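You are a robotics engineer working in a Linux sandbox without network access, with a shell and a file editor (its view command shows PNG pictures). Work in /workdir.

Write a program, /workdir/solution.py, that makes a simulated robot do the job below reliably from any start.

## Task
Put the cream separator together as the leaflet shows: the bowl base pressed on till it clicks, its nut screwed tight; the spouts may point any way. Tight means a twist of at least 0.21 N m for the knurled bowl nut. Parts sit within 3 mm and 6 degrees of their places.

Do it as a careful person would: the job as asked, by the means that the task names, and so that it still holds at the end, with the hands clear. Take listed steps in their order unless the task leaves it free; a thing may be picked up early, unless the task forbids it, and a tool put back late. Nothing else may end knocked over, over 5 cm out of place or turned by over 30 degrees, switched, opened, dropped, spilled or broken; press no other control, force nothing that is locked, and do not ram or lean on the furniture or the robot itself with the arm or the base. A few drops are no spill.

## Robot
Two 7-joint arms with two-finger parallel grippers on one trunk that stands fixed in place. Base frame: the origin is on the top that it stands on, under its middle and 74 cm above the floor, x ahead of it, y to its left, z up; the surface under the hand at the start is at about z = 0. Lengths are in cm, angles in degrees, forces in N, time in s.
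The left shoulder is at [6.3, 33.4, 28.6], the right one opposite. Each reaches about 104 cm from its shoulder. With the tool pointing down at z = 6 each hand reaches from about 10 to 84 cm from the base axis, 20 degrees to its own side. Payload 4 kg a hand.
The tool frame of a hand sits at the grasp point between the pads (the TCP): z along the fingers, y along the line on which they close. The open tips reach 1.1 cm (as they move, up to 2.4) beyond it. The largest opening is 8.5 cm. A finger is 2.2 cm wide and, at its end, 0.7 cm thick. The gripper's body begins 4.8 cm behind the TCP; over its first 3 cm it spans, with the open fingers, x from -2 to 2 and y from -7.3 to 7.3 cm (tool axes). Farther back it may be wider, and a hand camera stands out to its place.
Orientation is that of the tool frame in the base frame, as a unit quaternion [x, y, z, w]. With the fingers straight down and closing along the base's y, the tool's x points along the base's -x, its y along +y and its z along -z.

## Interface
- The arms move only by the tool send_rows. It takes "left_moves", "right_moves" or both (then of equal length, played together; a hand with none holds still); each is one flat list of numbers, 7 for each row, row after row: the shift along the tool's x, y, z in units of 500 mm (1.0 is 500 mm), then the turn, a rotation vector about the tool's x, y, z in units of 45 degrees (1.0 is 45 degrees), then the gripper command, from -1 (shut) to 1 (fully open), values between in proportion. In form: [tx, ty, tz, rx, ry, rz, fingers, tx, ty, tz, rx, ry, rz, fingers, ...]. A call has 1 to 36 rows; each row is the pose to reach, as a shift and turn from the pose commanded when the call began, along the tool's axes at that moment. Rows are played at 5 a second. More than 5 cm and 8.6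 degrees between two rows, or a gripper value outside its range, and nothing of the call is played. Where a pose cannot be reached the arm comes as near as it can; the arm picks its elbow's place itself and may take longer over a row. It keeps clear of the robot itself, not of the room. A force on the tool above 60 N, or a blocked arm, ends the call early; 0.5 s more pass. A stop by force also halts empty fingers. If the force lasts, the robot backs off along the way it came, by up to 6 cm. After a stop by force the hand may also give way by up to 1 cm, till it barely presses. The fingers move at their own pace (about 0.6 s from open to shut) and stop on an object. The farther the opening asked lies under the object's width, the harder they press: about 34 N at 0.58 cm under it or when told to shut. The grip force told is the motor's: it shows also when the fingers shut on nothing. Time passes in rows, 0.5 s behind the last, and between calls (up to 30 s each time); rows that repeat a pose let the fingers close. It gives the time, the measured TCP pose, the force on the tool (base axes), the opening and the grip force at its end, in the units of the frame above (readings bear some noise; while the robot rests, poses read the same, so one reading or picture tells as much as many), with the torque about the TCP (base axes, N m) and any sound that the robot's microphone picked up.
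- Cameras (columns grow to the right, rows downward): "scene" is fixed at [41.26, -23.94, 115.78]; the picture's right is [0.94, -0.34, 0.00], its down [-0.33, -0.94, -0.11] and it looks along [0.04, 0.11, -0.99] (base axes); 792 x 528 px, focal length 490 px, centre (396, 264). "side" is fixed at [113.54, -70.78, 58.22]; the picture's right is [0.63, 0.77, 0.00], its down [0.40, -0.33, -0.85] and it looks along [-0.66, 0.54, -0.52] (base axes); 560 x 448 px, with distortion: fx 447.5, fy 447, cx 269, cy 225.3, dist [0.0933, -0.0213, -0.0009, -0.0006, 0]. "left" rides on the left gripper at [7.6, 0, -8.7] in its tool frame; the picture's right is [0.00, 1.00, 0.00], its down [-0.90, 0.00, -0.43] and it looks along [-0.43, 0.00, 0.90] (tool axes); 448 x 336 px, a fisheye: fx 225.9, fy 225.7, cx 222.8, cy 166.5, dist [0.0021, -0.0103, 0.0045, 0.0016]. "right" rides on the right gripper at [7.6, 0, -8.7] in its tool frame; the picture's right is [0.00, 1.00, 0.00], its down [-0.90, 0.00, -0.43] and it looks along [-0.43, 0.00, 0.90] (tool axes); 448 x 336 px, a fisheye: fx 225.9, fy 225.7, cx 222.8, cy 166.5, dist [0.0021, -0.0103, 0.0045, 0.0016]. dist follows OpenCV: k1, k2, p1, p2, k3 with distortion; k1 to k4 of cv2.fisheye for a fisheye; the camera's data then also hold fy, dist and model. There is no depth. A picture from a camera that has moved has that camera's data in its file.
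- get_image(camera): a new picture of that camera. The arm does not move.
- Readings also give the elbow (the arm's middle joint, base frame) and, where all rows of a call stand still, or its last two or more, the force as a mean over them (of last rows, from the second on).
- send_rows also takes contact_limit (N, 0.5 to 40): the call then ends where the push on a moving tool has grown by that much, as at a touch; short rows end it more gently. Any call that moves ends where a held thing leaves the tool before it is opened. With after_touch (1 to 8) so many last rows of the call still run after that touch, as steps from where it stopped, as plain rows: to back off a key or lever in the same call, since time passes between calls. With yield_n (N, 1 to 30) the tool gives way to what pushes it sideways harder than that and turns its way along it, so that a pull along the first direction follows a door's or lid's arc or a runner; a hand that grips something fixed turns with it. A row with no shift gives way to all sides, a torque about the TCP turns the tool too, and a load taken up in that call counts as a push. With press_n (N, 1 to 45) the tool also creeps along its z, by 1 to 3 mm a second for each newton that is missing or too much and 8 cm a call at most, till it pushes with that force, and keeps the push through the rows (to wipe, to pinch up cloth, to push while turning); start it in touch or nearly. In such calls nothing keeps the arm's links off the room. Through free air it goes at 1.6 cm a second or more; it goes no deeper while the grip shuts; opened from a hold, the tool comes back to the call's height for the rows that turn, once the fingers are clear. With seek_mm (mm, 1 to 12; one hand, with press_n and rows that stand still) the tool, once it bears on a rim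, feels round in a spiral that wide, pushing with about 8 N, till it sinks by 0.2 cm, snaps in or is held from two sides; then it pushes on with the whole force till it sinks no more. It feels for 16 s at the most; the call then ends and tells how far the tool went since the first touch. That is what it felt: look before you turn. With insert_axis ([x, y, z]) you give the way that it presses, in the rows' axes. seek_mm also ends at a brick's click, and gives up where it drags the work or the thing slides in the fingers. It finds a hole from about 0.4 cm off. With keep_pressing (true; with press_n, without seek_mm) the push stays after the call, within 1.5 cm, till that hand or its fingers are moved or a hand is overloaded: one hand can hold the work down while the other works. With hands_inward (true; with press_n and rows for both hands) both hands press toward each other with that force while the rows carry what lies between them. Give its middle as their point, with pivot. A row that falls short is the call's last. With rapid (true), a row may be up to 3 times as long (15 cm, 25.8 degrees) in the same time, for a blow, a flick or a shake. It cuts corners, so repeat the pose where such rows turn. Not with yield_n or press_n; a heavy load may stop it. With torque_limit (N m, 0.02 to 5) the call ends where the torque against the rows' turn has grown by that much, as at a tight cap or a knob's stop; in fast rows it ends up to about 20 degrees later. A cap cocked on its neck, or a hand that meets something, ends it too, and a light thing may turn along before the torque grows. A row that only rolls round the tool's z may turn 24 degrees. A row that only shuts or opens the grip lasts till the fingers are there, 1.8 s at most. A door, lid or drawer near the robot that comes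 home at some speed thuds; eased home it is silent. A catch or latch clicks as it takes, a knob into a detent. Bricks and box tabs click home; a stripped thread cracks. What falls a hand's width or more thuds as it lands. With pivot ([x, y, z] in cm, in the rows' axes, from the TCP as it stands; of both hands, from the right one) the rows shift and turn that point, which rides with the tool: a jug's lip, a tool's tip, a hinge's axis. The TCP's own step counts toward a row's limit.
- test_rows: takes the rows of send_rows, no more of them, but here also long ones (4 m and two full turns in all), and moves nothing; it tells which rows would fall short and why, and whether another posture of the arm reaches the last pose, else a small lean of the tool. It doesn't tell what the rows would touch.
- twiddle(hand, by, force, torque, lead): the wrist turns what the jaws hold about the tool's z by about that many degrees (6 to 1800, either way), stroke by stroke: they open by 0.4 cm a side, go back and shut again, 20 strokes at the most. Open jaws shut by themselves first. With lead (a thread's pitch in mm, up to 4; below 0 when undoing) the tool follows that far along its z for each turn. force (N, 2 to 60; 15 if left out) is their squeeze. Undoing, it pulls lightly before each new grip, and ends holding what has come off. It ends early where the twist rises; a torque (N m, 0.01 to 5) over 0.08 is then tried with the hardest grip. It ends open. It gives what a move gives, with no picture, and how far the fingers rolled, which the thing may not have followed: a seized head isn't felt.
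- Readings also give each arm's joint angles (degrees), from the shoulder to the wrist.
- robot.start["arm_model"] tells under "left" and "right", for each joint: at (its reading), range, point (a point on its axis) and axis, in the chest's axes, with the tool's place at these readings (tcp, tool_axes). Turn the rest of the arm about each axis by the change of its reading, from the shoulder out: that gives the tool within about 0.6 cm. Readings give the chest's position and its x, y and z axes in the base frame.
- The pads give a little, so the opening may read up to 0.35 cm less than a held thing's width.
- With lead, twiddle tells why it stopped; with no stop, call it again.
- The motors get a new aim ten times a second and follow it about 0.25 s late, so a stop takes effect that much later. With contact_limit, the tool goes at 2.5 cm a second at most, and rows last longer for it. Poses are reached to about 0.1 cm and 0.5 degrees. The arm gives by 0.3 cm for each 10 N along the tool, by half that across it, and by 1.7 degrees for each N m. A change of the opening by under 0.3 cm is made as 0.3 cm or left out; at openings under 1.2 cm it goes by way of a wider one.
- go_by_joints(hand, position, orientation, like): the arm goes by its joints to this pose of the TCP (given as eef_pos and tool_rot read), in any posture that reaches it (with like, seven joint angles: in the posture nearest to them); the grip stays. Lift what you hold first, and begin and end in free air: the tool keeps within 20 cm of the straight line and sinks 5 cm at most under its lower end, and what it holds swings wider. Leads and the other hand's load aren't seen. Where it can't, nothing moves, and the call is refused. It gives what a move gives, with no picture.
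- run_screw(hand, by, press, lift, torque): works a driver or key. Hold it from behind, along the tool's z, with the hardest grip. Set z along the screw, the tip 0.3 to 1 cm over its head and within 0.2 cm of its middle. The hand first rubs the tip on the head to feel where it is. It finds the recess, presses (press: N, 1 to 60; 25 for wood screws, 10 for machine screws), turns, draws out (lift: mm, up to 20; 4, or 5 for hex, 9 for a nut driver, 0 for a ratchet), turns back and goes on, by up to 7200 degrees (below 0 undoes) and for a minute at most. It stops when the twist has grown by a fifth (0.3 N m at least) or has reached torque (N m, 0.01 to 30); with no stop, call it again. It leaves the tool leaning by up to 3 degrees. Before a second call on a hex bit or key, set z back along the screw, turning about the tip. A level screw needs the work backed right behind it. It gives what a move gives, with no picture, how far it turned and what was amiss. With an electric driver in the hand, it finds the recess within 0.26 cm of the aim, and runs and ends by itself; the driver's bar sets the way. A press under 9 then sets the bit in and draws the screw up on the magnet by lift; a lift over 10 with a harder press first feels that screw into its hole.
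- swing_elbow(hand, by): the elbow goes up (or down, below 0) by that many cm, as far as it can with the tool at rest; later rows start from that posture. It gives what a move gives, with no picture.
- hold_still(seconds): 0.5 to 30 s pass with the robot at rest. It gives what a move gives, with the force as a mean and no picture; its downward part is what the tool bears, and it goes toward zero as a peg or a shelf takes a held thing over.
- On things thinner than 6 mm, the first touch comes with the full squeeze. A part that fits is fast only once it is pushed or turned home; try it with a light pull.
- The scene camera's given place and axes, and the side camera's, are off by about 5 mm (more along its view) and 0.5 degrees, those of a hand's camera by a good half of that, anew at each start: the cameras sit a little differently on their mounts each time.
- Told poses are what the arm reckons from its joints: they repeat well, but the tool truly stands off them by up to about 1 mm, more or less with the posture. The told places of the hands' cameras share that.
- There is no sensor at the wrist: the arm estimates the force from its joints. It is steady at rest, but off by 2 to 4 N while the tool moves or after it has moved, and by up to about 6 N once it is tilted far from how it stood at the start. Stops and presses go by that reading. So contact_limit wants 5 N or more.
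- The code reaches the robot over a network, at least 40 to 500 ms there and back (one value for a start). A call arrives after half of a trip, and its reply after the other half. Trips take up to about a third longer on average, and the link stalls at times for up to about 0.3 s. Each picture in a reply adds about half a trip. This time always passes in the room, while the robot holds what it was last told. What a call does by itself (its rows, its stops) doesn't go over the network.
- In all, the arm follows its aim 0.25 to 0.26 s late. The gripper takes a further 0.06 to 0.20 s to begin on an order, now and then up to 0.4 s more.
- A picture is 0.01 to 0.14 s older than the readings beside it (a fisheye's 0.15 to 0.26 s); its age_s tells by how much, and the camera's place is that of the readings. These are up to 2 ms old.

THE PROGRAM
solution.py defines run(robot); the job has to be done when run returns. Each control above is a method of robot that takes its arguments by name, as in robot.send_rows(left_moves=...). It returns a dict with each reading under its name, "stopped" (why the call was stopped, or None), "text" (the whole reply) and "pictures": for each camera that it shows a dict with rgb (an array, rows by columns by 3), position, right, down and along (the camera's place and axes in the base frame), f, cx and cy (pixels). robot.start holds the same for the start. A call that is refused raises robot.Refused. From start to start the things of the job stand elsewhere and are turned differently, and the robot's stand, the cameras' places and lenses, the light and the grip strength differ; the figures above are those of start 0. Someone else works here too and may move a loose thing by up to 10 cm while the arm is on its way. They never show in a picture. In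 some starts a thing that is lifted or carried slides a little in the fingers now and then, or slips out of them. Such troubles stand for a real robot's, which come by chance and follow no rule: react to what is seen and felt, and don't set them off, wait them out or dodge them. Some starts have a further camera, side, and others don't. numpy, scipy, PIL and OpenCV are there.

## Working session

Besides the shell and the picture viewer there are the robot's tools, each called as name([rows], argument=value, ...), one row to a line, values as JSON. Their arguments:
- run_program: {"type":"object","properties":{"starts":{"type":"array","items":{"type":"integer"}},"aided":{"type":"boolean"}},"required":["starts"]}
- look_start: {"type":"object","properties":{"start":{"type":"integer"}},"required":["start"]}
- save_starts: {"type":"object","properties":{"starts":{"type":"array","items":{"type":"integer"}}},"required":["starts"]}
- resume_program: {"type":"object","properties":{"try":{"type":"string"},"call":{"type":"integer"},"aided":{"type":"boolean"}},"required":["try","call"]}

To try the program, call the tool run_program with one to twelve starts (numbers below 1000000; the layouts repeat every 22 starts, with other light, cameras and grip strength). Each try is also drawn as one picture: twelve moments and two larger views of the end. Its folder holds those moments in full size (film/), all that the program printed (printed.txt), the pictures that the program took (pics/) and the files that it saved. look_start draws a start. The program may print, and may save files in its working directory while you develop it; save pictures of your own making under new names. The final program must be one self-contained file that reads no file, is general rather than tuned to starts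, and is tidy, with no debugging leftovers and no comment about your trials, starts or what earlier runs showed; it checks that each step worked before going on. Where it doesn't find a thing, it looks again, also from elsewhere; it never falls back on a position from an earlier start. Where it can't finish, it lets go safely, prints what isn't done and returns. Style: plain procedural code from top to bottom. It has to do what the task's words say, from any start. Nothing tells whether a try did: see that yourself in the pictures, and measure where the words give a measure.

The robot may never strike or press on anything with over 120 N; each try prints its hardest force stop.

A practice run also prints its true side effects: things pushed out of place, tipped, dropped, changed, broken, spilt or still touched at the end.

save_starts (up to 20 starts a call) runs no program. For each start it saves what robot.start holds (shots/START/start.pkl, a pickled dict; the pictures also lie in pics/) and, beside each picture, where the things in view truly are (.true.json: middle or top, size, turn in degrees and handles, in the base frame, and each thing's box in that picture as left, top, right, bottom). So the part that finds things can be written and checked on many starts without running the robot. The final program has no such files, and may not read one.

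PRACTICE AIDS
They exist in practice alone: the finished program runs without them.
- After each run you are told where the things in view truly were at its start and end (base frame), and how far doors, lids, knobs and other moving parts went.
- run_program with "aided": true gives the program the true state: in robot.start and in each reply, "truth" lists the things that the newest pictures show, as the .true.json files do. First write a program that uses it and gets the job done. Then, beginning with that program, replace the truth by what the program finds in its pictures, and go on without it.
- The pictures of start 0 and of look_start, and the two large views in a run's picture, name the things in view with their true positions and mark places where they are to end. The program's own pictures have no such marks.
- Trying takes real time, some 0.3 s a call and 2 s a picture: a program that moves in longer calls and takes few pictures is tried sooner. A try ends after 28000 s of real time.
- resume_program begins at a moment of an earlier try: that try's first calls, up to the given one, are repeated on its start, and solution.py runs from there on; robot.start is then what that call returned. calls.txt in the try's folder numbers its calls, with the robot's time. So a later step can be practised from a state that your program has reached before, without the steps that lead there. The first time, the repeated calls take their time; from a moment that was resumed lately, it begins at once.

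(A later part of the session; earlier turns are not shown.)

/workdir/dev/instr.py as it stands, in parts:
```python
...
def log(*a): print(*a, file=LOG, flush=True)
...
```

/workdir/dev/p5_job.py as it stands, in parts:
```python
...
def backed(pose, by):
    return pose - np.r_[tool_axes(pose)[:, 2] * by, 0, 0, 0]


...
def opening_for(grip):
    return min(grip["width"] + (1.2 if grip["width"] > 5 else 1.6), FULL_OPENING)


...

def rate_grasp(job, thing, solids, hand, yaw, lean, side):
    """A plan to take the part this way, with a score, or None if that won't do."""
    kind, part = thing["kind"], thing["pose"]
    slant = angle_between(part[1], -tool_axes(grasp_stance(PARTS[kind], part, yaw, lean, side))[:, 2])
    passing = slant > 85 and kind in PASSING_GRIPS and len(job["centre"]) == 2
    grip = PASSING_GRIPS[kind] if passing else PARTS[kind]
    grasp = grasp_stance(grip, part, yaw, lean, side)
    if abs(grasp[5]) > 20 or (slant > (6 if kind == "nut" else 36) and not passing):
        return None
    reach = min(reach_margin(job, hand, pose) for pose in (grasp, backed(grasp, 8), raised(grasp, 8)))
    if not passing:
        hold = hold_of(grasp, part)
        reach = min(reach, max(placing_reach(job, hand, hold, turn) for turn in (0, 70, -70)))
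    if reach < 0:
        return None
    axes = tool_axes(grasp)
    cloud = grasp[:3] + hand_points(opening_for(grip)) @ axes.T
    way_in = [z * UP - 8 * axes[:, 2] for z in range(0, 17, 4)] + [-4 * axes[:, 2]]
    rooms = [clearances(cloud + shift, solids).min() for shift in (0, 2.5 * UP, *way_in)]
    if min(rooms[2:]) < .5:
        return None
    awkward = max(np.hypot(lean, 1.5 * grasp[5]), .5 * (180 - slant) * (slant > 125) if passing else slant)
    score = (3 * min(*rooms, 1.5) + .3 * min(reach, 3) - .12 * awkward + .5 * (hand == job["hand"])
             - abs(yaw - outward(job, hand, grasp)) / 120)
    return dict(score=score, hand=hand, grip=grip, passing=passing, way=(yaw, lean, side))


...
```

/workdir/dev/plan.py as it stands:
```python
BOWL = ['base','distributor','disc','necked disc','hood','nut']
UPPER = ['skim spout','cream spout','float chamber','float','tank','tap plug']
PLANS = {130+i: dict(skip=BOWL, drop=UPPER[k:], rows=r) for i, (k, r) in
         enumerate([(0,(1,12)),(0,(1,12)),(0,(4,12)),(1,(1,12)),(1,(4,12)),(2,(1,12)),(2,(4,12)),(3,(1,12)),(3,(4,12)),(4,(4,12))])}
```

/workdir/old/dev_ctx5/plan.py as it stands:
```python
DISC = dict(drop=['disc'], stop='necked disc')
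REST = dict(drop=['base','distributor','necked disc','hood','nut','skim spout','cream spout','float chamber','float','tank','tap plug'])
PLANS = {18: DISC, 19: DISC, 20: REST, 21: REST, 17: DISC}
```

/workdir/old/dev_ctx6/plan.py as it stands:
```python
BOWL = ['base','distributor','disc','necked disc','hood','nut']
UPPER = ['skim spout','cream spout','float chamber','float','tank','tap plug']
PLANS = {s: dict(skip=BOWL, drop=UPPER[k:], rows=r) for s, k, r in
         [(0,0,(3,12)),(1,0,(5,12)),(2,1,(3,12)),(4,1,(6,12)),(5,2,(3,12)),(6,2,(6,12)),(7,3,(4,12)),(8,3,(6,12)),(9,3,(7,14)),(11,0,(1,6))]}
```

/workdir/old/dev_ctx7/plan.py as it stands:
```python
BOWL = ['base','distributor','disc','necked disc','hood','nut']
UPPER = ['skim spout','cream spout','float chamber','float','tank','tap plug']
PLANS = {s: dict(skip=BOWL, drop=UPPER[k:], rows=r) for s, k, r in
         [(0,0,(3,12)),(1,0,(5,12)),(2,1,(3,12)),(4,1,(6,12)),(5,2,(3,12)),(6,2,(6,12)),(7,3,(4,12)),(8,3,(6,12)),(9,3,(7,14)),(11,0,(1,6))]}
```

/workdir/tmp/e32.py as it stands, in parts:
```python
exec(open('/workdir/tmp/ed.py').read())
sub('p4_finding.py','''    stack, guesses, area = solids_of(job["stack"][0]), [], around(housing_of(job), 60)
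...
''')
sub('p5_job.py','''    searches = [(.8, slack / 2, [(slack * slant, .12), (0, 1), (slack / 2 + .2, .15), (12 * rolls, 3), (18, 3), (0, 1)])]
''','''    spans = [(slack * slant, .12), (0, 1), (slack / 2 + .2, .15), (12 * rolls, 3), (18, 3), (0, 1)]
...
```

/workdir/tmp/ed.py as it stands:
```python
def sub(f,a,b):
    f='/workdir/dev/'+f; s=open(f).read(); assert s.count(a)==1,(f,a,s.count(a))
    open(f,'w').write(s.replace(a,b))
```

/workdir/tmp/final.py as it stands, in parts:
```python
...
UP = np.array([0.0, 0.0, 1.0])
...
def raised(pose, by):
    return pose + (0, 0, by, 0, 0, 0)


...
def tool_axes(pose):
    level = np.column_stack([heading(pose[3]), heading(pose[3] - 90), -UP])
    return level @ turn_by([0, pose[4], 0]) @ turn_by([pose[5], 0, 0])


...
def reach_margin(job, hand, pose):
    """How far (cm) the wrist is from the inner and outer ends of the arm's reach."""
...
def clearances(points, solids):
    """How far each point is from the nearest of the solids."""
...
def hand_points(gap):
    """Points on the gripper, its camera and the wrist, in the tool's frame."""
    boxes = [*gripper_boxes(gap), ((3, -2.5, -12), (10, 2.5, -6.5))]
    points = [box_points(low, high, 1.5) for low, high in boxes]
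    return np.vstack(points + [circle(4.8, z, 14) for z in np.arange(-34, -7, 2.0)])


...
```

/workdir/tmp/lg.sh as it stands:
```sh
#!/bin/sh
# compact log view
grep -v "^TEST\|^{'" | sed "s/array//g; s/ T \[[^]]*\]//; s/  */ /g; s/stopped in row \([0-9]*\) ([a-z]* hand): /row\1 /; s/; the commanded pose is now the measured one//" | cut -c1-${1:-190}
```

```bash
cd /workdir; cat > tmp/t32.py <<'E'
import glob,re,collections
carries=collections.Counter(); lost=collections.Counter(); slides=collections.defaultdict(list)
for f in sorted(glob.glob('runs/0*/log.txt')):
    L=open(f).read().split('\n'); kind=None; forced=any('FORCED' in l for l in L)
    if not any(l.startswith('gripped') for l in L): continue
    for i,l in enumerate(L):
        if l.startswith('== fit'): kind=' '.join(l.split()[2:-1])
        if l.startswith('gripped'): carries[kind]+=1; g=i
        if 'left the tool' in l and not L[i-1].startswith('FORCED'):
            lost[kind]+=1; print(f[5:-8],kind,re.sub(r'\s+',' ',l)[:55], l[l.rindex('['):][:50], '| call after grip', sum(x.startswith('  #') for x in L[g:i+1]))
        if l.startswith('hold') and not forced and 'shift' in l:
            n=[float(x) for x in re.findall(r'-?\d+\.\d*',l[l.index('shift'):])]
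            if n[2]>.3 and n[-1]>.45: slides[kind].append(n[2])
for k in carries: print(k,carries[k],'lost',lost[k],'slides',slides[k])
E
python3 tmp/t32.py
```

```text
013_start2 None  #47 t=105.4 r [ 20.39 -30.45 19.43 12.41 -19.6 -0.3 ]  ['stopped in row 4 (right hand): the held thing le | call after grip 2
017_start2 hood  #301 t=537.7 r [ 34.32 -44.58 11.34 -16.1 0.15 -0.21]  ['stopped in row 7 (right hand): the held thing le | call after grip 2
017_start3 nut  #370 t=859.4 l [ 40.97 19.82 20.47 -24.94 -7.84 4.62]  ['stopped in row 4 (left hand): the held thing lef | call after grip 1
017_start9 base  #52 t=123.4 r [ 45.88 -20.75 18.05 17.72 0.3 -0.28] F  ['stopped in row 5 (right hand): the held thing le | call after grip 2
018_start15 necked disc  #243 t=528.1 l [ 33.48 -3.47 6.75 -53.49 -0.26 -0. ] F ['stopped in row 1 (left hand): the held thing lef | call after grip 2
018_start15 hood  #282 t=599.8 l [ 36.62 8.35 11.33 -33.46 0.18 -0.19] F ['stopped in row 8 (left hand): the held thing lef | call after grip 2
018_start15 tap plug  #458 t=1089.9 l [ 46.87 14.67 11.54 -24.6 0.11 0.02] F ['stopped in row 1 (left hand): the held thing lef | call after grip 2
018_start16 disc  #142 t=258.6 r [ 47.62 -41.57 12.25 -23.07 -0.09 -0.14 ['stopped in row 7 (right hand): the held thing le | call after grip 2
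018_start20 skim spout  #465 t=869.2 r [ 41.45 -24.7 27.51 -4.7 0.22 0.24] F [ ['stopped in row 12 (right hand): the held thing l | call after grip 2
020_start102 tank  #395 t=911.2 r [32.3 -9.98 18.52 38.54 0.08 0.22] F [0 ['stopped in row 8 (right hand): the held thing le | call after grip 2
020_start104 necked disc  #252 t=509.9 r [ 37.37 -43.32 13.22 -16.21 0.26 -0.19] ['stopped in row 9 (right hand): the held thing le | call after grip 2
020_start104 necked disc  #268 t=531.7 r [ 36.6 -47.13 6.79 -23.65 0.09 0.14] F  ['stopped in row 4 (right hand): the held thing le | call after grip 1
020_start107 distributor  #73 t=172.6 r [ 46.08 -21.44 23.28 17.02 0.05 -0.47] F ['heard: thud', 'stopped in row 8 (right hand): th | call after grip 2
022_start121 tank  #399 t=813.5 r [ 24.59 -11.91 22.23 40.35 0.23 0.28] F ['heard: thud', 'stopped in row 10 (right hand): t | call after grip 2
022_start122 hood  #269 t=489.7 r [ 57.93 -32.53 11.24 5.39 0.2 -0.58] F  ['stopped in row 6 (right hand): the held thing le | call after grip 2
022_start122 tank  #424 t=902.3 l [ 10.17 13.25 5.95 -79.18 -7.97 0.1 ] F ['stopped in row 4 (left hand): the held thing lef | call after grip 1
None 186 lost 1 slides []
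base 47 lost 1 slides [1.9]
distributor 43 lost 1 slides []
disc 319 lost 1 slides [0.47, 0.99, 1.4, 1.45, 0.32]
necked disc 42 lost 3 slides [0.46, 0.42]
hood 42 lost 3 slides []
nut 50 lost 1 slides [0.38]
skim spout 51 lost 1 slides [0.74]
cream spout 50 lost 0 slides []
float chamber 47 lost 0 slides [0.57]
float 42 lost 0 slides []
tank 50 lost 3 slides []
tap plug 49 lost 1 slides [0.51]
```

```bash
cd /workdir; cat > tmp/e33.py <<'E'
exec(open('/workdir/tmp/ed.py').read())
sub('p5_job.py','''def rate_grasp(job, thing, solids, hand, yaw, lean, side):''','''def grasp_reach(job, hand, grasp):
    return min(reach_margin(job, hand, pose) for pose in (grasp, backed(grasp, 8), raised(grasp, 8)))


def room_for(grasp, opening, solids):
    """How much room the open hand has at this grasp, or None if its way there is barred."""
    axes = tool_axes(grasp)
    cloud = grasp[:3] + hand_points(opening) @ axes.T
    way_in = [z * UP - 8 * axes[:, 2] for z in range(0, 17, 4)] + [-4 * axes[:, 2]]
    rooms = [clearances(cloud + shift, solids).min() for shift in (0, 2.5 * UP, *way_in)]
    return None if min(rooms[2:]) < .5 else min(*rooms, 1.5)


def rate_grasp(job, thing, solids, hand, yaw, lean, side):''')
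sub('p5_job.py','''    reach = min(reach_margin(job, hand, pose) for pose in (grasp, backed(grasp, 8), raised(grasp, 8)))
    if not passing:''','''    reach = grasp_reach(job, hand, grasp)
    if not passing:''')
sub('p5_job.py','''    if reach < 0:
        return None
    axes = tool_axes(grasp)
    cloud = grasp[:3] + hand_points(opening_for(grip)) @ axes.T
    way_in = [z * UP - 8 * axes[:, 2] for z in range(0, 17, 4)] + [-4 * axes[:, 2]]
    rooms = [clearances(cloud + shift, solids).min() for shift in (0, 2.5 * UP, *way_in)]
    if min(rooms[2:]) < .5:
        return None
''','''    room = room_for(grasp, opening_for(grip), solids) if reach >= 0 else None
    if room is None:
        return None
''')
sub('p5_job.py','''    score = (3 * min(*rooms, 1.5) + .3 * min(reach, 3)''','''    score = (3 * room + .3 * min(reach, 3)''')
E
python3 tmp/e33.py; grep -n "room" dev/p5_job.py; for s in 135 137 138 139 130; do ls runs/023_start$s/v*tapplug* | tr '\n' ' ' | sed 's/runs.023_start[0-9]*.//g'; echo; done; cat tmp/t22.py; grep -h "^plan tap" runs/023_*/log.txt
```

```text
63:def room_for(grasp, opening, solids):
64:    """How much room the open hand has at this grasp, or None if its way there is barred."""
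68:    rooms = [clearances(cloud + shift, solids).min() for shift in (0, 2.5 * UP, *way_in)]
69:    return None if min(rooms[2:]) < .5 else min(*rooms, 1.5)
85:    room = room_for(grasp, opening_for(grip), solids) if reach >= 0 else None
86:    if room is None:
89:    score = (3 * room + .3 * min(reach, 3) - .12 * awkward + .5 * (hand == job["hand"])
305:        room = 12
308:            room = min([apart(end, other["pose"][0]) - size_of(other["kind"])[0] for other in later] + [room])
309:        return room + 5 * min(placing_reach(job, hand, hold, turn), 1) - abs(turn) / 40
322:    # A disc is let go on the distributor's tube, while the fingers and the palm still have room.
v246_left_tapplug.pkl v248_left_tapplug.pkl v253_left_tapplug.pkl v258_left_tapplug.pkl v260_left_tapplug.pkl v262_left_tapplug.pkl v264_left_tapplug.pkl v266_left_tapplug.pkl v268_left_tapplug.pkl v270_left_tapplug.pkl v272_left_tapplug.pkl v274_left_tapplug.pkl v276_left_tapplug.pkl v278_left_tapplug.pkl v280_left_tapplug.pkl v282_left_tapplug.pkl v284_left_tapplug.pkl v286_left_tapplug.pkl v288_left_tapplug.pkl v290_left_tapplug.pkl v292_left_tapplug.pkl v294_left_tapplug.pkl v296_left_tapplug.pkl v298_left_tapplug.pkl v300_left_tapplug.pkl v302_left_tapplug.pkl v304_left_tapplug.pkl 
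v215_right_tapplug.pkl v217_right_tapplug.pkl v222_right_tapplug.pkl v227_right_tapplug.pkl v229_right_tapplug.pkl v231_right_tapplug.pkl v233_right_tapplug.pkl v235_right_tapplug.pkl v237_right_tapplug.pkl v241_right_tapplug.pkl v243_right_tapplug.pkl v245_right_tapplug.pkl v247_right_tapplug.pkl v249_right_tapplug.pkl v251_right_tapplug.pkl v253_right_tapplug.pkl v255_right_tapplug.pkl v257_right_tapplug.pkl v259_right_tapplug.pkl v261_right_tapplug.pkl v263_right_tapplug.pkl v265_right_tapplug.pkl v267_right_tapplug.pkl v272_right_tapplug.pkl v276_right_tapplug.pkl v278_right_tapplug.pkl v280_right_tapplug.pkl v282_right_tapplug.pkl v284_right_tapplug.pkl v289_right_tapplug.pkl v293_right_tapplug.pkl v295_right_tapplug.pkl v297_right_tapplug.pkl v299_right_tapplug.pkl v301_right_tapplug.pkl v306_right_tapplug.pkl v310_right_tapplug.pkl v312_right_tapplug.pkl v314_right_tapplug.pkl v316_right_tapplug.pkl v318_right_tapplug.pkl v323_right_tapplug.pkl v327_right_tapplug.pkl v329_right_tapplug.pkl v331_right_tapplug.pkl v333_right_tapplug.pkl v335_right_tapplug.pkl v340_right_tapplug.pkl v344_right_tapplug.pkl v346_right_tapplug.pkl v348_right_tapplug.pkl v350_right_tapplug.pkl v352_right_tapplug.pkl v357_right_tapplug.pkl v361_right_tapplug.pkl v363_right_tapplug.pkl v365_right_tapplug.pkl v367_right_tapplug.pkl v369_right_tapplug.pkl v374_right_tapplug.pkl v378_right_tapplug.pkl v380_right_tapplug.pkl v382_right_tapplug.pkl 
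v161_right_tapplug.pkl v163_right_tapplug.pkl v168_right_tapplug.pkl v175_right_tapplug.pkl v177_right_tapplug.pkl v179_right_tapplug.pkl v181_right_tapplug.pkl v183_right_tapplug.pkl v185_right_tapplug.pkl v187_right_tapplug.pkl v189_right_tapplug.pkl v191_right_tapplug.pkl v193_right_tapplug.pkl v195_right_tapplug.pkl v197_right_tapplug.pkl v199_right_tapplug.pkl v201_right_tapplug.pkl v203_right_tapplug.pkl v205_right_tapplug.pkl v207_right_tapplug.pkl v209_right_tapplug.pkl v211_right_tapplug.pkl v213_right_tapplug.pkl v215_right_tapplug.pkl v217_right_tapplug.pkl v219_right_tapplug.pkl v221_right_tapplug.pkl v223_right_tapplug.pkl v225_right_tapplug.pkl v227_right_tapplug.pkl v229_right_tapplug.pkl v231_right_tapplug.pkl v233_right_tapplug.pkl v235_right_tapplug.pkl v237_right_tapplug.pkl v239_right_tapplug.pkl v241_right_tapplug.pkl 
v163_right_tapplug.pkl v165_right_tapplug.pkl v170_right_tapplug.pkl v175_right_tapplug.pkl v177_right_tapplug.pkl v179_right_tapplug.pkl v181_right_tapplug.pkl v183_right_tapplug.pkl v185_right_tapplug.pkl v187_right_tapplug.pkl v189_right_tapplug.pkl v195_right_tapplug.pkl v197_right_tapplug.pkl v199_right_tapplug.pkl v201_right_tapplug.pkl v203_right_tapplug.pkl v210_right_tapplug.pkl v214_right_tapplug.pkl v223_left_tapplug.pkl v226_left_tapplug.pkl v231_left_tapplug.pkl v242_left_tapplug.pkl v244_left_tapplug.pkl v246_left_tapplug.pkl v248_left_tapplug.pkl v251_right_tapplug.pkl v253_right_tapplug.pkl v255_right_tapplug.pkl v257_right_tapplug.pkl v259_right_tapplug.pkl v264_right_tapplug.pkl v267_right_tapplug.pkl v276_right_tapplug.pkl v278_right_tapplug.pkl v280_right_tapplug.pkl v282_right_tapplug.pkl 
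v257_right_tapplug.pkl v259_right_tapplug.pkl v264_right_tapplug.pkl v269_right_tapplug.pkl v271_right_tapplug.pkl v273_right_tapplug.pkl v275_right_tapplug.pkl v277_right_tapplug.pkl v282_right_tapplug.pkl v286_right_tapplug.pkl v295_left_tapplug.pkl v298_left_tapplug.pkl v305_left_tapplug.pkl v316_left_tapplug.pkl v318_left_tapplug.pkl v320_left_tapplug.pkl v322_left_tapplug.pkl 
exec(open('/workdir/dev/devlib.py').read())
L=[]
def log(*a): L.append(' '.join(map(str,a)))
import re
stats={}
for r in sorted(x for p in sys.argv[1:] for x in glob.glob('/workdir/runs/'+p+'*')):
    lines=open(r+'/log.txt').read().split('\n'); n=0
    for l in lines:
        if l.startswith('  #'): n=int(l.split()[0][1:])
        m=re.match(r'seated (.*) 1 \[',l)
        if m and is_wide(m.group(1)):
            kind=m.group(1); f=glob.glob(r+'/v%03d_*'%(n+1))[0]; v=load(f); d=v['d']
            job=dict(stack=d['stack'],centre=d['centre'],hand=f.split('_')[-2])
            ok=seated(job,[v],kind); nums=[float(x) for x in re.findall(r'-?\d+\.\d*',L[-1])]
            t=true_entry(d,kind,np.zeros(3))
            if t and t['tilt']<=1 and t['centre'][2]>9: stats.setdefault(kind,[]).append(nums)
            if t and t['centre'][2]>9 and (not ok or t['tilt']>1): print(f[14:],L[-1],ok,'TRUE',t['centre'],t['tilt'])
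for k,v in stats.items():
    v=np.array(v); print(k,len(v),'median',np.median(v,0),'max',np.abs(v).max(0),'min match',v[:,-1].min())
plan tap plug right [-16.3   0.    0. ]  5.9
plan tap plug right [-16.14   0.     0.  ]  5.9
plan tap plug right [-97.86   0.     0.  ] passing 4.3
plan tap plug right [-97.55   0.     0.  ] passing 4.3
plan tap plug left [-34.6   0.    0. ]  5.9
plan tap plug left [-34.7   0.    0. ]  5.9
plan tap plug right [-15.81   0.     0.  ]  5.9
plan tap plug right [-16.12   0.     0.  ]  5.9
plan tap plug right [ 68.41 -26.     0.  ] passing 1.7
plan tap plug right [ 67.89 -26.     0.  ] passing 1.7
plan tap plug right [ 68.37 -26.     0.  ] passing 2.0
plan tap plug right [ 68.86 -26.     0.  ] passing 1.6
plan tap plug right [ 68.63 -26.     0.  ] passing 2.0
plan tap plug right [ 68.6 -26.    0. ] passing 2.0
plan tap plug right [ 68.97 -26.     0.  ] passing 1.9
plan tap plug right [ 68.91 -26.     0.  ] passing 1.6
plan tap plug right [ 69.29 -26.     0.  ] passing 1.9
plan tap plug right [ 68.56 -26.     0.  ] passing 2.0
plan tap plug right [ 68.64 -26.     0.  ] passing 2.3
plan tap plug right [ 68.66 -26.     0.  ] passing 2.0
plan tap plug right [ 67.86 -26.     0.  ] passing 2.3
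plan tap plug right [ 68.13 -26.     0.  ] passing 2.3
plan tap plug right [-10.39   0.     0.  ]  5.9
plan tap plug right [-25.66   0.     0.  ]  5.8
plan tap plug right [-16.18   0.     0.  ]  5.9
plan tap plug right [-16.29   0.     0.  ]  5.9
plan tap plug right [-56.67   0.     0.  ] passing 0.1
plan tap plug right [-55.9   0.    0. ] passing 0.4
plan tap plug right [-54.7   0.    0. ] passing 0.1
plan tap plug right [-54.47   0.     0.  ] passing 0.1
plan tap plug right [5.6 0.  0. ]  5.9
plan tap plug right [5.95 0.   0.  ]  5.9
```

```bash
cd /workdir; awk '/== fit tap plug 2/,/== fit tap plug 3/' runs/023_start137/log.txt | tmp/lg.sh 220 | sed 's/ J \[[^]]*\]//' | cut -c1-200; echo; awk '/== fit tap plug 1/,/== fit tap plug 2/' runs/023_start139/log.txt | tmp/lg.sh 260 | sed 's/ J \[[^]]*\]//' | tail -n +9 | cut -c1-200;  awk '/== fit tap plug 2/,/== fit tap plug 3/' runs/023_start139/log.txt | tmp/lg.sh 260 | sed 's/ J \[[^]]*\]//' | tail -n 30 | cut -c1-200
```

```text
== fit tap plug 2
 #275 t=644.0 r [ 43.17 -28.66 29.37 7.68 0.11 -0.01] F [-0.5, 0.2, -1.0] gap 8.51 0.1 
 #277 t=646.5 r [ 54.23 -20.16 19.95 7.68 -0. 0. ] F [0.0, -1.2, -0.6] gap 8.51 0.0 
 #279 t=648.2 r [ 56.05 -34. 20.02 7.68 0.12 0.11] F [-0.6, 0.1, -1.1] gap 8.51 0.1 
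likeliest tap plug [(([ 54.21, -27.09, 1.17]), ([-0.37, -0.93, -0.01]), 0.55), (([ 54.17, -27.22, 0.66]), ([-0.37, -0.92, 0.09]), 0.0), (([ 53.38, -38.71, 0.1 ]), ([ 0.07, -0.95, 0.29]), 0.0)]
plan tap plug right [ 68.37 -26. 0. ] passing 2.0
 #281 t=682.7 r [ 54.45 -26.48 9.2 68.15 -26.12 -0.05] F [-1.3, 0.0, 0.3] gap 2.75 0.1 
fallen (([ 54.15, -27.09, 1.04]), ([-0.36, -0.93, 0.01])) 0.666978406123447
plan tap plug right [ 68.86 -26. 0. ] passing 1.6
 #283 t=687.2 r [ 53.71 -28.19 5.34 68.65 -25.83 -0.13] F [-2.4, 0.0, -0.2] gap 2.75 0.1 
fallen (([ 54.18, -27.1 , 1.07]), ([-0.37, -0.93, 0.02])) 0.7239529576695269
 #285 t=688.3 r [ 53.81 -28.17 5.48 69.01 -25.9 1.13] F [-1.3, -0.2, 0.1] gap 2.75 0.2 
 #286 t=689.9 r [ 53.56 -28.84 4.05 68.85 -25.99 1.16] F [-2.5, -0.3, -0.6] gap 2.75 0.0 
 #287 t=692.0 r [ 53.31 -29.37 2.86 68.85 -25.99 1.16] F [-1.1, -0.3, -1.3] gap 2.75 0.1 
 #288 t=693.2 r [ 53.31 -29.37 2.85 68.84 -25.89 1.09] F [-1.2, -0.5, -1.2] gap 1.15 39.5 
 true in tool tap plug [-0.31 -0.03 2.21] tilt 89 [52.8, -30.5, 1.0]
gripped tap plug [ 54.18 -27.1 1.07] [ 54.19 -27.06 1.03] [-0.36 -0.93 0.02] 0.0 gap 1.15
 #290 t=694.5 r [ 53.31 -29.37 2.85 68.84 -25.89 1.09] F [-1.1, -0.2, -1.4] gap 2.75 0.1 
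 #291 t=695.4 r [ 53.37 -29.4 5.92 68.81 -25.96 0.98] F [-0.1, -0.1, -0.3] gap 2.75 0.1 
== fit tap plug 3

likeliest tap plug [(([ 55.55, -33.73, 0.97]), ([ 0.55, -0.83, 0.05]), 0.6), (([ 57.85, -37.71, 1.62]), ([ 0.07, -0.02, 1. ]), 0.23), (([ 46.54, -41.42, 0.61]), ([-0.18, 0.58, 0.79]), 0.17)]
plan tap plug right [-56.67 0. 0. ] passing 0.1
 #186 t=390.0 r [ 57.32 -36.46 9.35 -56.62 -0.05 0.1 ] F [0.1, -0.1, 0.5] gap 2.77 0.1 
fallen (([ 55.48, -33.77, 0.99]), ([ 0.56, -0.83, 0.02])) 0.6333952368440239
spot nut [ 58.63 -35.87 0. ] [(([ 59.29, -35.88, 0. ]), 0.81)]
plan tap plug right [-55.9 0. 0. ] passing 0.4
 #188 t=392.1 r [ 57.28 -36.49 5.4 -56.05 -0.05 0.1 ] F [-1.6, -0.5, 0.9] gap 2.77 0.1 
fallen (([ 55.42, -33.78, 0.99]), ([ 0.57, -0.82, 0.01])) 0.6550663084991751
 #190 t=395.9 r [ 61.22 -33.79 5.37 -55.82 -0.03 -41.23] F [1.2, -1.0, 0.3] gap 2.77 0.0 ['right hand out of reach, approached as far as the arm can: row 12 (row 12: joint 6 at its end (1 is at the sh
 SHORT right [ 62.76 -32.8 5.34 -55.9 0. -56.73]
 #191 t=397.1 r [ 61.05 -33.79 5.41 -55.83 0.54 -41.75] F [2.0, -1.3, 1.1] gap 2.77 0.0 ['right hand out of reach, approached as far as the arm can: row 3 (row 3: joint 6 at its end (1 is at the shoul
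 SHORT right [ 62.76 -32.8 5.34 -55.9 0. -56.73]
 #192 t=398.7 r [ 61.01 -33.76 5.42 -55.1 0.87 -42.14] F [1.1, -0.9, 1.3] gap 2.77 0.1 ['right hand out of reach, approached as far as the arm can: row 4 (row 4: joint 6 at its end (1 is at the should
 SHORT right [ 62.76 -32.8 5.34 -55.9 0. -56.73]
touched [ 2.59 1.97 3.52 0.8 0.87 14.59]
 #193 t=399.9 r [ 61.77 -33.26 6.69 -54.18 1.59 -40.78] F [-0.2, -1.4, 0.3] gap 2.77 0.0 ['right hand out of reach, approached as far as the arm can: row 2 (row 2: joint 6 at its end (1 is at the shou
 SHORT right [ 63.19 -32.19 8.39 -55.1 0.87 -42.14]
== fit tap plug 2
 #225 t=497.1 l [ 40.49 -29.07 37.31 -61.19 29.29 -0.17] F [-0.5, 0.9, 0.2] gap 2.15 32.2 
 true in tool tap plug [-1.13 0.08 4.08] tilt 3 [40.9, -30.0, 33.2]
steady tap plug [-0.11 0.08 -0.07] match 0.83
hold tap plug (([-2.91, -0.06, 7.19]), ([ 0.49, 0. , -0.87])) shift [-0.11 0.07 -0.07] turn 0.1 match 0.83
 #227 t=499.1 l [ 40.6 -29.07 35.01 -61.22 29.23 -0.06] F [0.1, 0.9, 0.1] gap 2.15 32.0 
 #228 t=502.1 l [ 40.51 -29.1 29.59 -61.22 29.23 -0.06] F [-1.1, 1.3, 0.8] gap 2.15 31.9 
 #229 t=504.4 l [ 40.48 -29.12 29.33 -61.13 29.59 -0.01] F [-1.0, 0.6, 1.4] gap 2.15 31.9 ['row9 touch']
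 #230 t=506.2 l [ 40.49 -29.18 29.33 -61.16 29.29 0.08] F [-0.6, 0.7, 1.6] gap 2.15 32.1 ['row6 touch']
down tap plug 0 False (([ 41.02, -30. , 21.63]), ([-0., 0., 1.])) rest 20.4
 true in tool tap plug [-1.1 0. 4.12] tilt 3 [41.0, -30.1, 25.2]
steady tap plug [-0.11 0.02 0.03] match 0.76
hold tap plug (([-2.91, -0.06, 7.19]), ([ 0.49, 0. , -0.87])) shift [-0.18 0.02 -0. ] turn 0.7 match 0.76
 #232 t=507.5 l [ 40.5 -29.16 29.85 -61.13 29.34 -0.03] F [0.0, 1.3, -0.1] gap 2.15 32.0 
 #233 t=508.2 l [ 40.52 -29.16 29.85 -61.13 29.34 -0.03] F [0.0, 1.3, -0.2] gap 2.15 32.0 
 #234 t=509.1 l [ 40.53 -29.14 29.61 -61.13 29.34 -0.03] F [0.2, 0.9, 0.0] gap 2.15 31.6 
 #235 t=511.4 l [ 40.51 -29.13 29.34 -61.13 29.34 -0.03] F [-0.1, 1.5, 0.8] gap 2.15 32.2 ['row9 touch']
 #236 t=513.2 l [ 40.52 -29.22 29.32 -61.02 29.61 -0.04] F [-0.5, 1.0, 0.7] gap 2.15 31.7 ['row6 touch']
down tap plug 1 False (([ 41.06, -30.08, 21.63]), ([-0. , 0.01, 1. ])) rest 20.4
 #237 t=519.5 l [ 40.72 -28.7 28.2 -60.88 29.35 -0.36] F [-0.3, 0.1, 0.7] gap 2.15 32.1 ['the left tool went since the first touch: [0.13, 0.45, -1.14]', 'row10 it sank and bears again, or is held fro
 #238 t=521.4 l [ 40.73 -28.67 28.19 -60.91 29.3 -0.25] F [0.2, 0.5, 1.7] gap 2.15 31.8 ['row6 touch']
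down tap plug 1 True (([ 41.23, -29.51, 20.49]), ([0., 0., 1.])) rest 20.4
 #239 t=522.8 l [ 40.72 -28.67 28.18 -60.91 29.3 -0.25] F [0.1, 0.0, 0.7] gap 3.74 0.0 
 #240 t=523.8 l [ 40.67 -28.76 31.21 -60.91 29.3 -0.25] F [-1.2, 0.4, -0.8] gap 3.74 0.1 
 #241 t=524.8 l [ 40.7 -28.75 31.22 -60.91 29.3 -0.25] F [-1.1, 0.5, -0.7] gap 3.74 0.0 
seated tap plug 1 [-0.01 0.05 -0.4 ] tilt 0.2 match 0.50
 #243 t=526.9 l [ 35.68 -20.29 35.75 -61.35 8.18 -0.08] F [0.0, 0.5, 0.3] gap 8.51 0.1 
 #245 t=528.6 l [ 47.62 -27.41 35.67 -61.48 29.77 3.07] F [-0.2, 0.0, 1.7] gap 8.51 0.1 
 #247 t=530.5 l [ 35.4 -34.11 35.78 -61.28 29.82 -2.88] F [-1.9, 0.3, -0.9] gap 8.51 0.1 
seated tap plug 3 [ 0.04 0.08 -1.01] tilt 0.5 match 0.51
== fit tap plug 3
```

```bash
cd /workdir && ls dev old tmp | head -120 && wc -l dev/p*.py && cat dev/build.sh dev/final.sh
```

```text
dev:
build.sh
cam.py
devlib.py
e0.py
e1.py
e2.py
e3.py
e4.py
e5.py
e6.py
final.sh
fit0.py
geo.py
instr.py
lib0.py
p1_head.py
p2_vision.py
p3_motion.py
p4_finding.py
p5_job.py
plan.py
rep_det.py
sift_cal.py
test_det.py

old:
dev_ctx2
dev_ctx3
dev_ctx5
dev_ctx6
dev_ctx7
final_v1.py

tmp:
a.png
a.txt
b.txt
c.png
c2.png
c3.png
cal005.pkl
cal007.pkl
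cal1.py
col.py
crop.py
det_0.pkl
det_20.pkl
e31.py
e32.py
e33.py
ed.py
final.py
lg.sh
m.png
m.py
m0.png
m1.png
m2.png
m3.png
mont.py
o1.txt
o2.txt
side.py
standing.pkl
sum.sh
t.py
t1.py
t10.py
t11.py
t12.py
t13.py
t14.py
t15.py
t16.py
t17.py
t18.py
t19.py
t2.py
t20.py
t21.py
t22.py
t3.py
t30.py
t31.py
t32.py
t4.py
t5.py
t6.py
t7.py
t8.py
t9.py
truth.py
xy005.pkl
  154 dev/p1_head.py
  505 dev/p2_vision.py
  270 dev/p3_motion.py
  326 dev/p4_finding.py
  475 dev/p5_job.py
    4 dev/plan.py
 1734 total
#!/bin/sh
cd /workdir; cat dev/p[0-9]_*.py dev/instr.py dev/$1 > solution.py; python3 -c "import ast;ast.parse(open('/workdir/solution.py').read())"
#!/bin/sh
cd /workdir; cat dev/p[0-9]_*.py | grep -v "^ *log(" > ${1:-solution.py}; python3 -c "import ast,sys;ast.parse(open(sys.argv[1]).read())" ${1:-solution.py}
```

```bash
cd /workdir && cp old/final_v1.py solution.py && cat dev/p1.py dev/p2.py
```

```text
cat: dev/p1.py: No such file or directory
cat: dev/p2.py: No such file or directory
```

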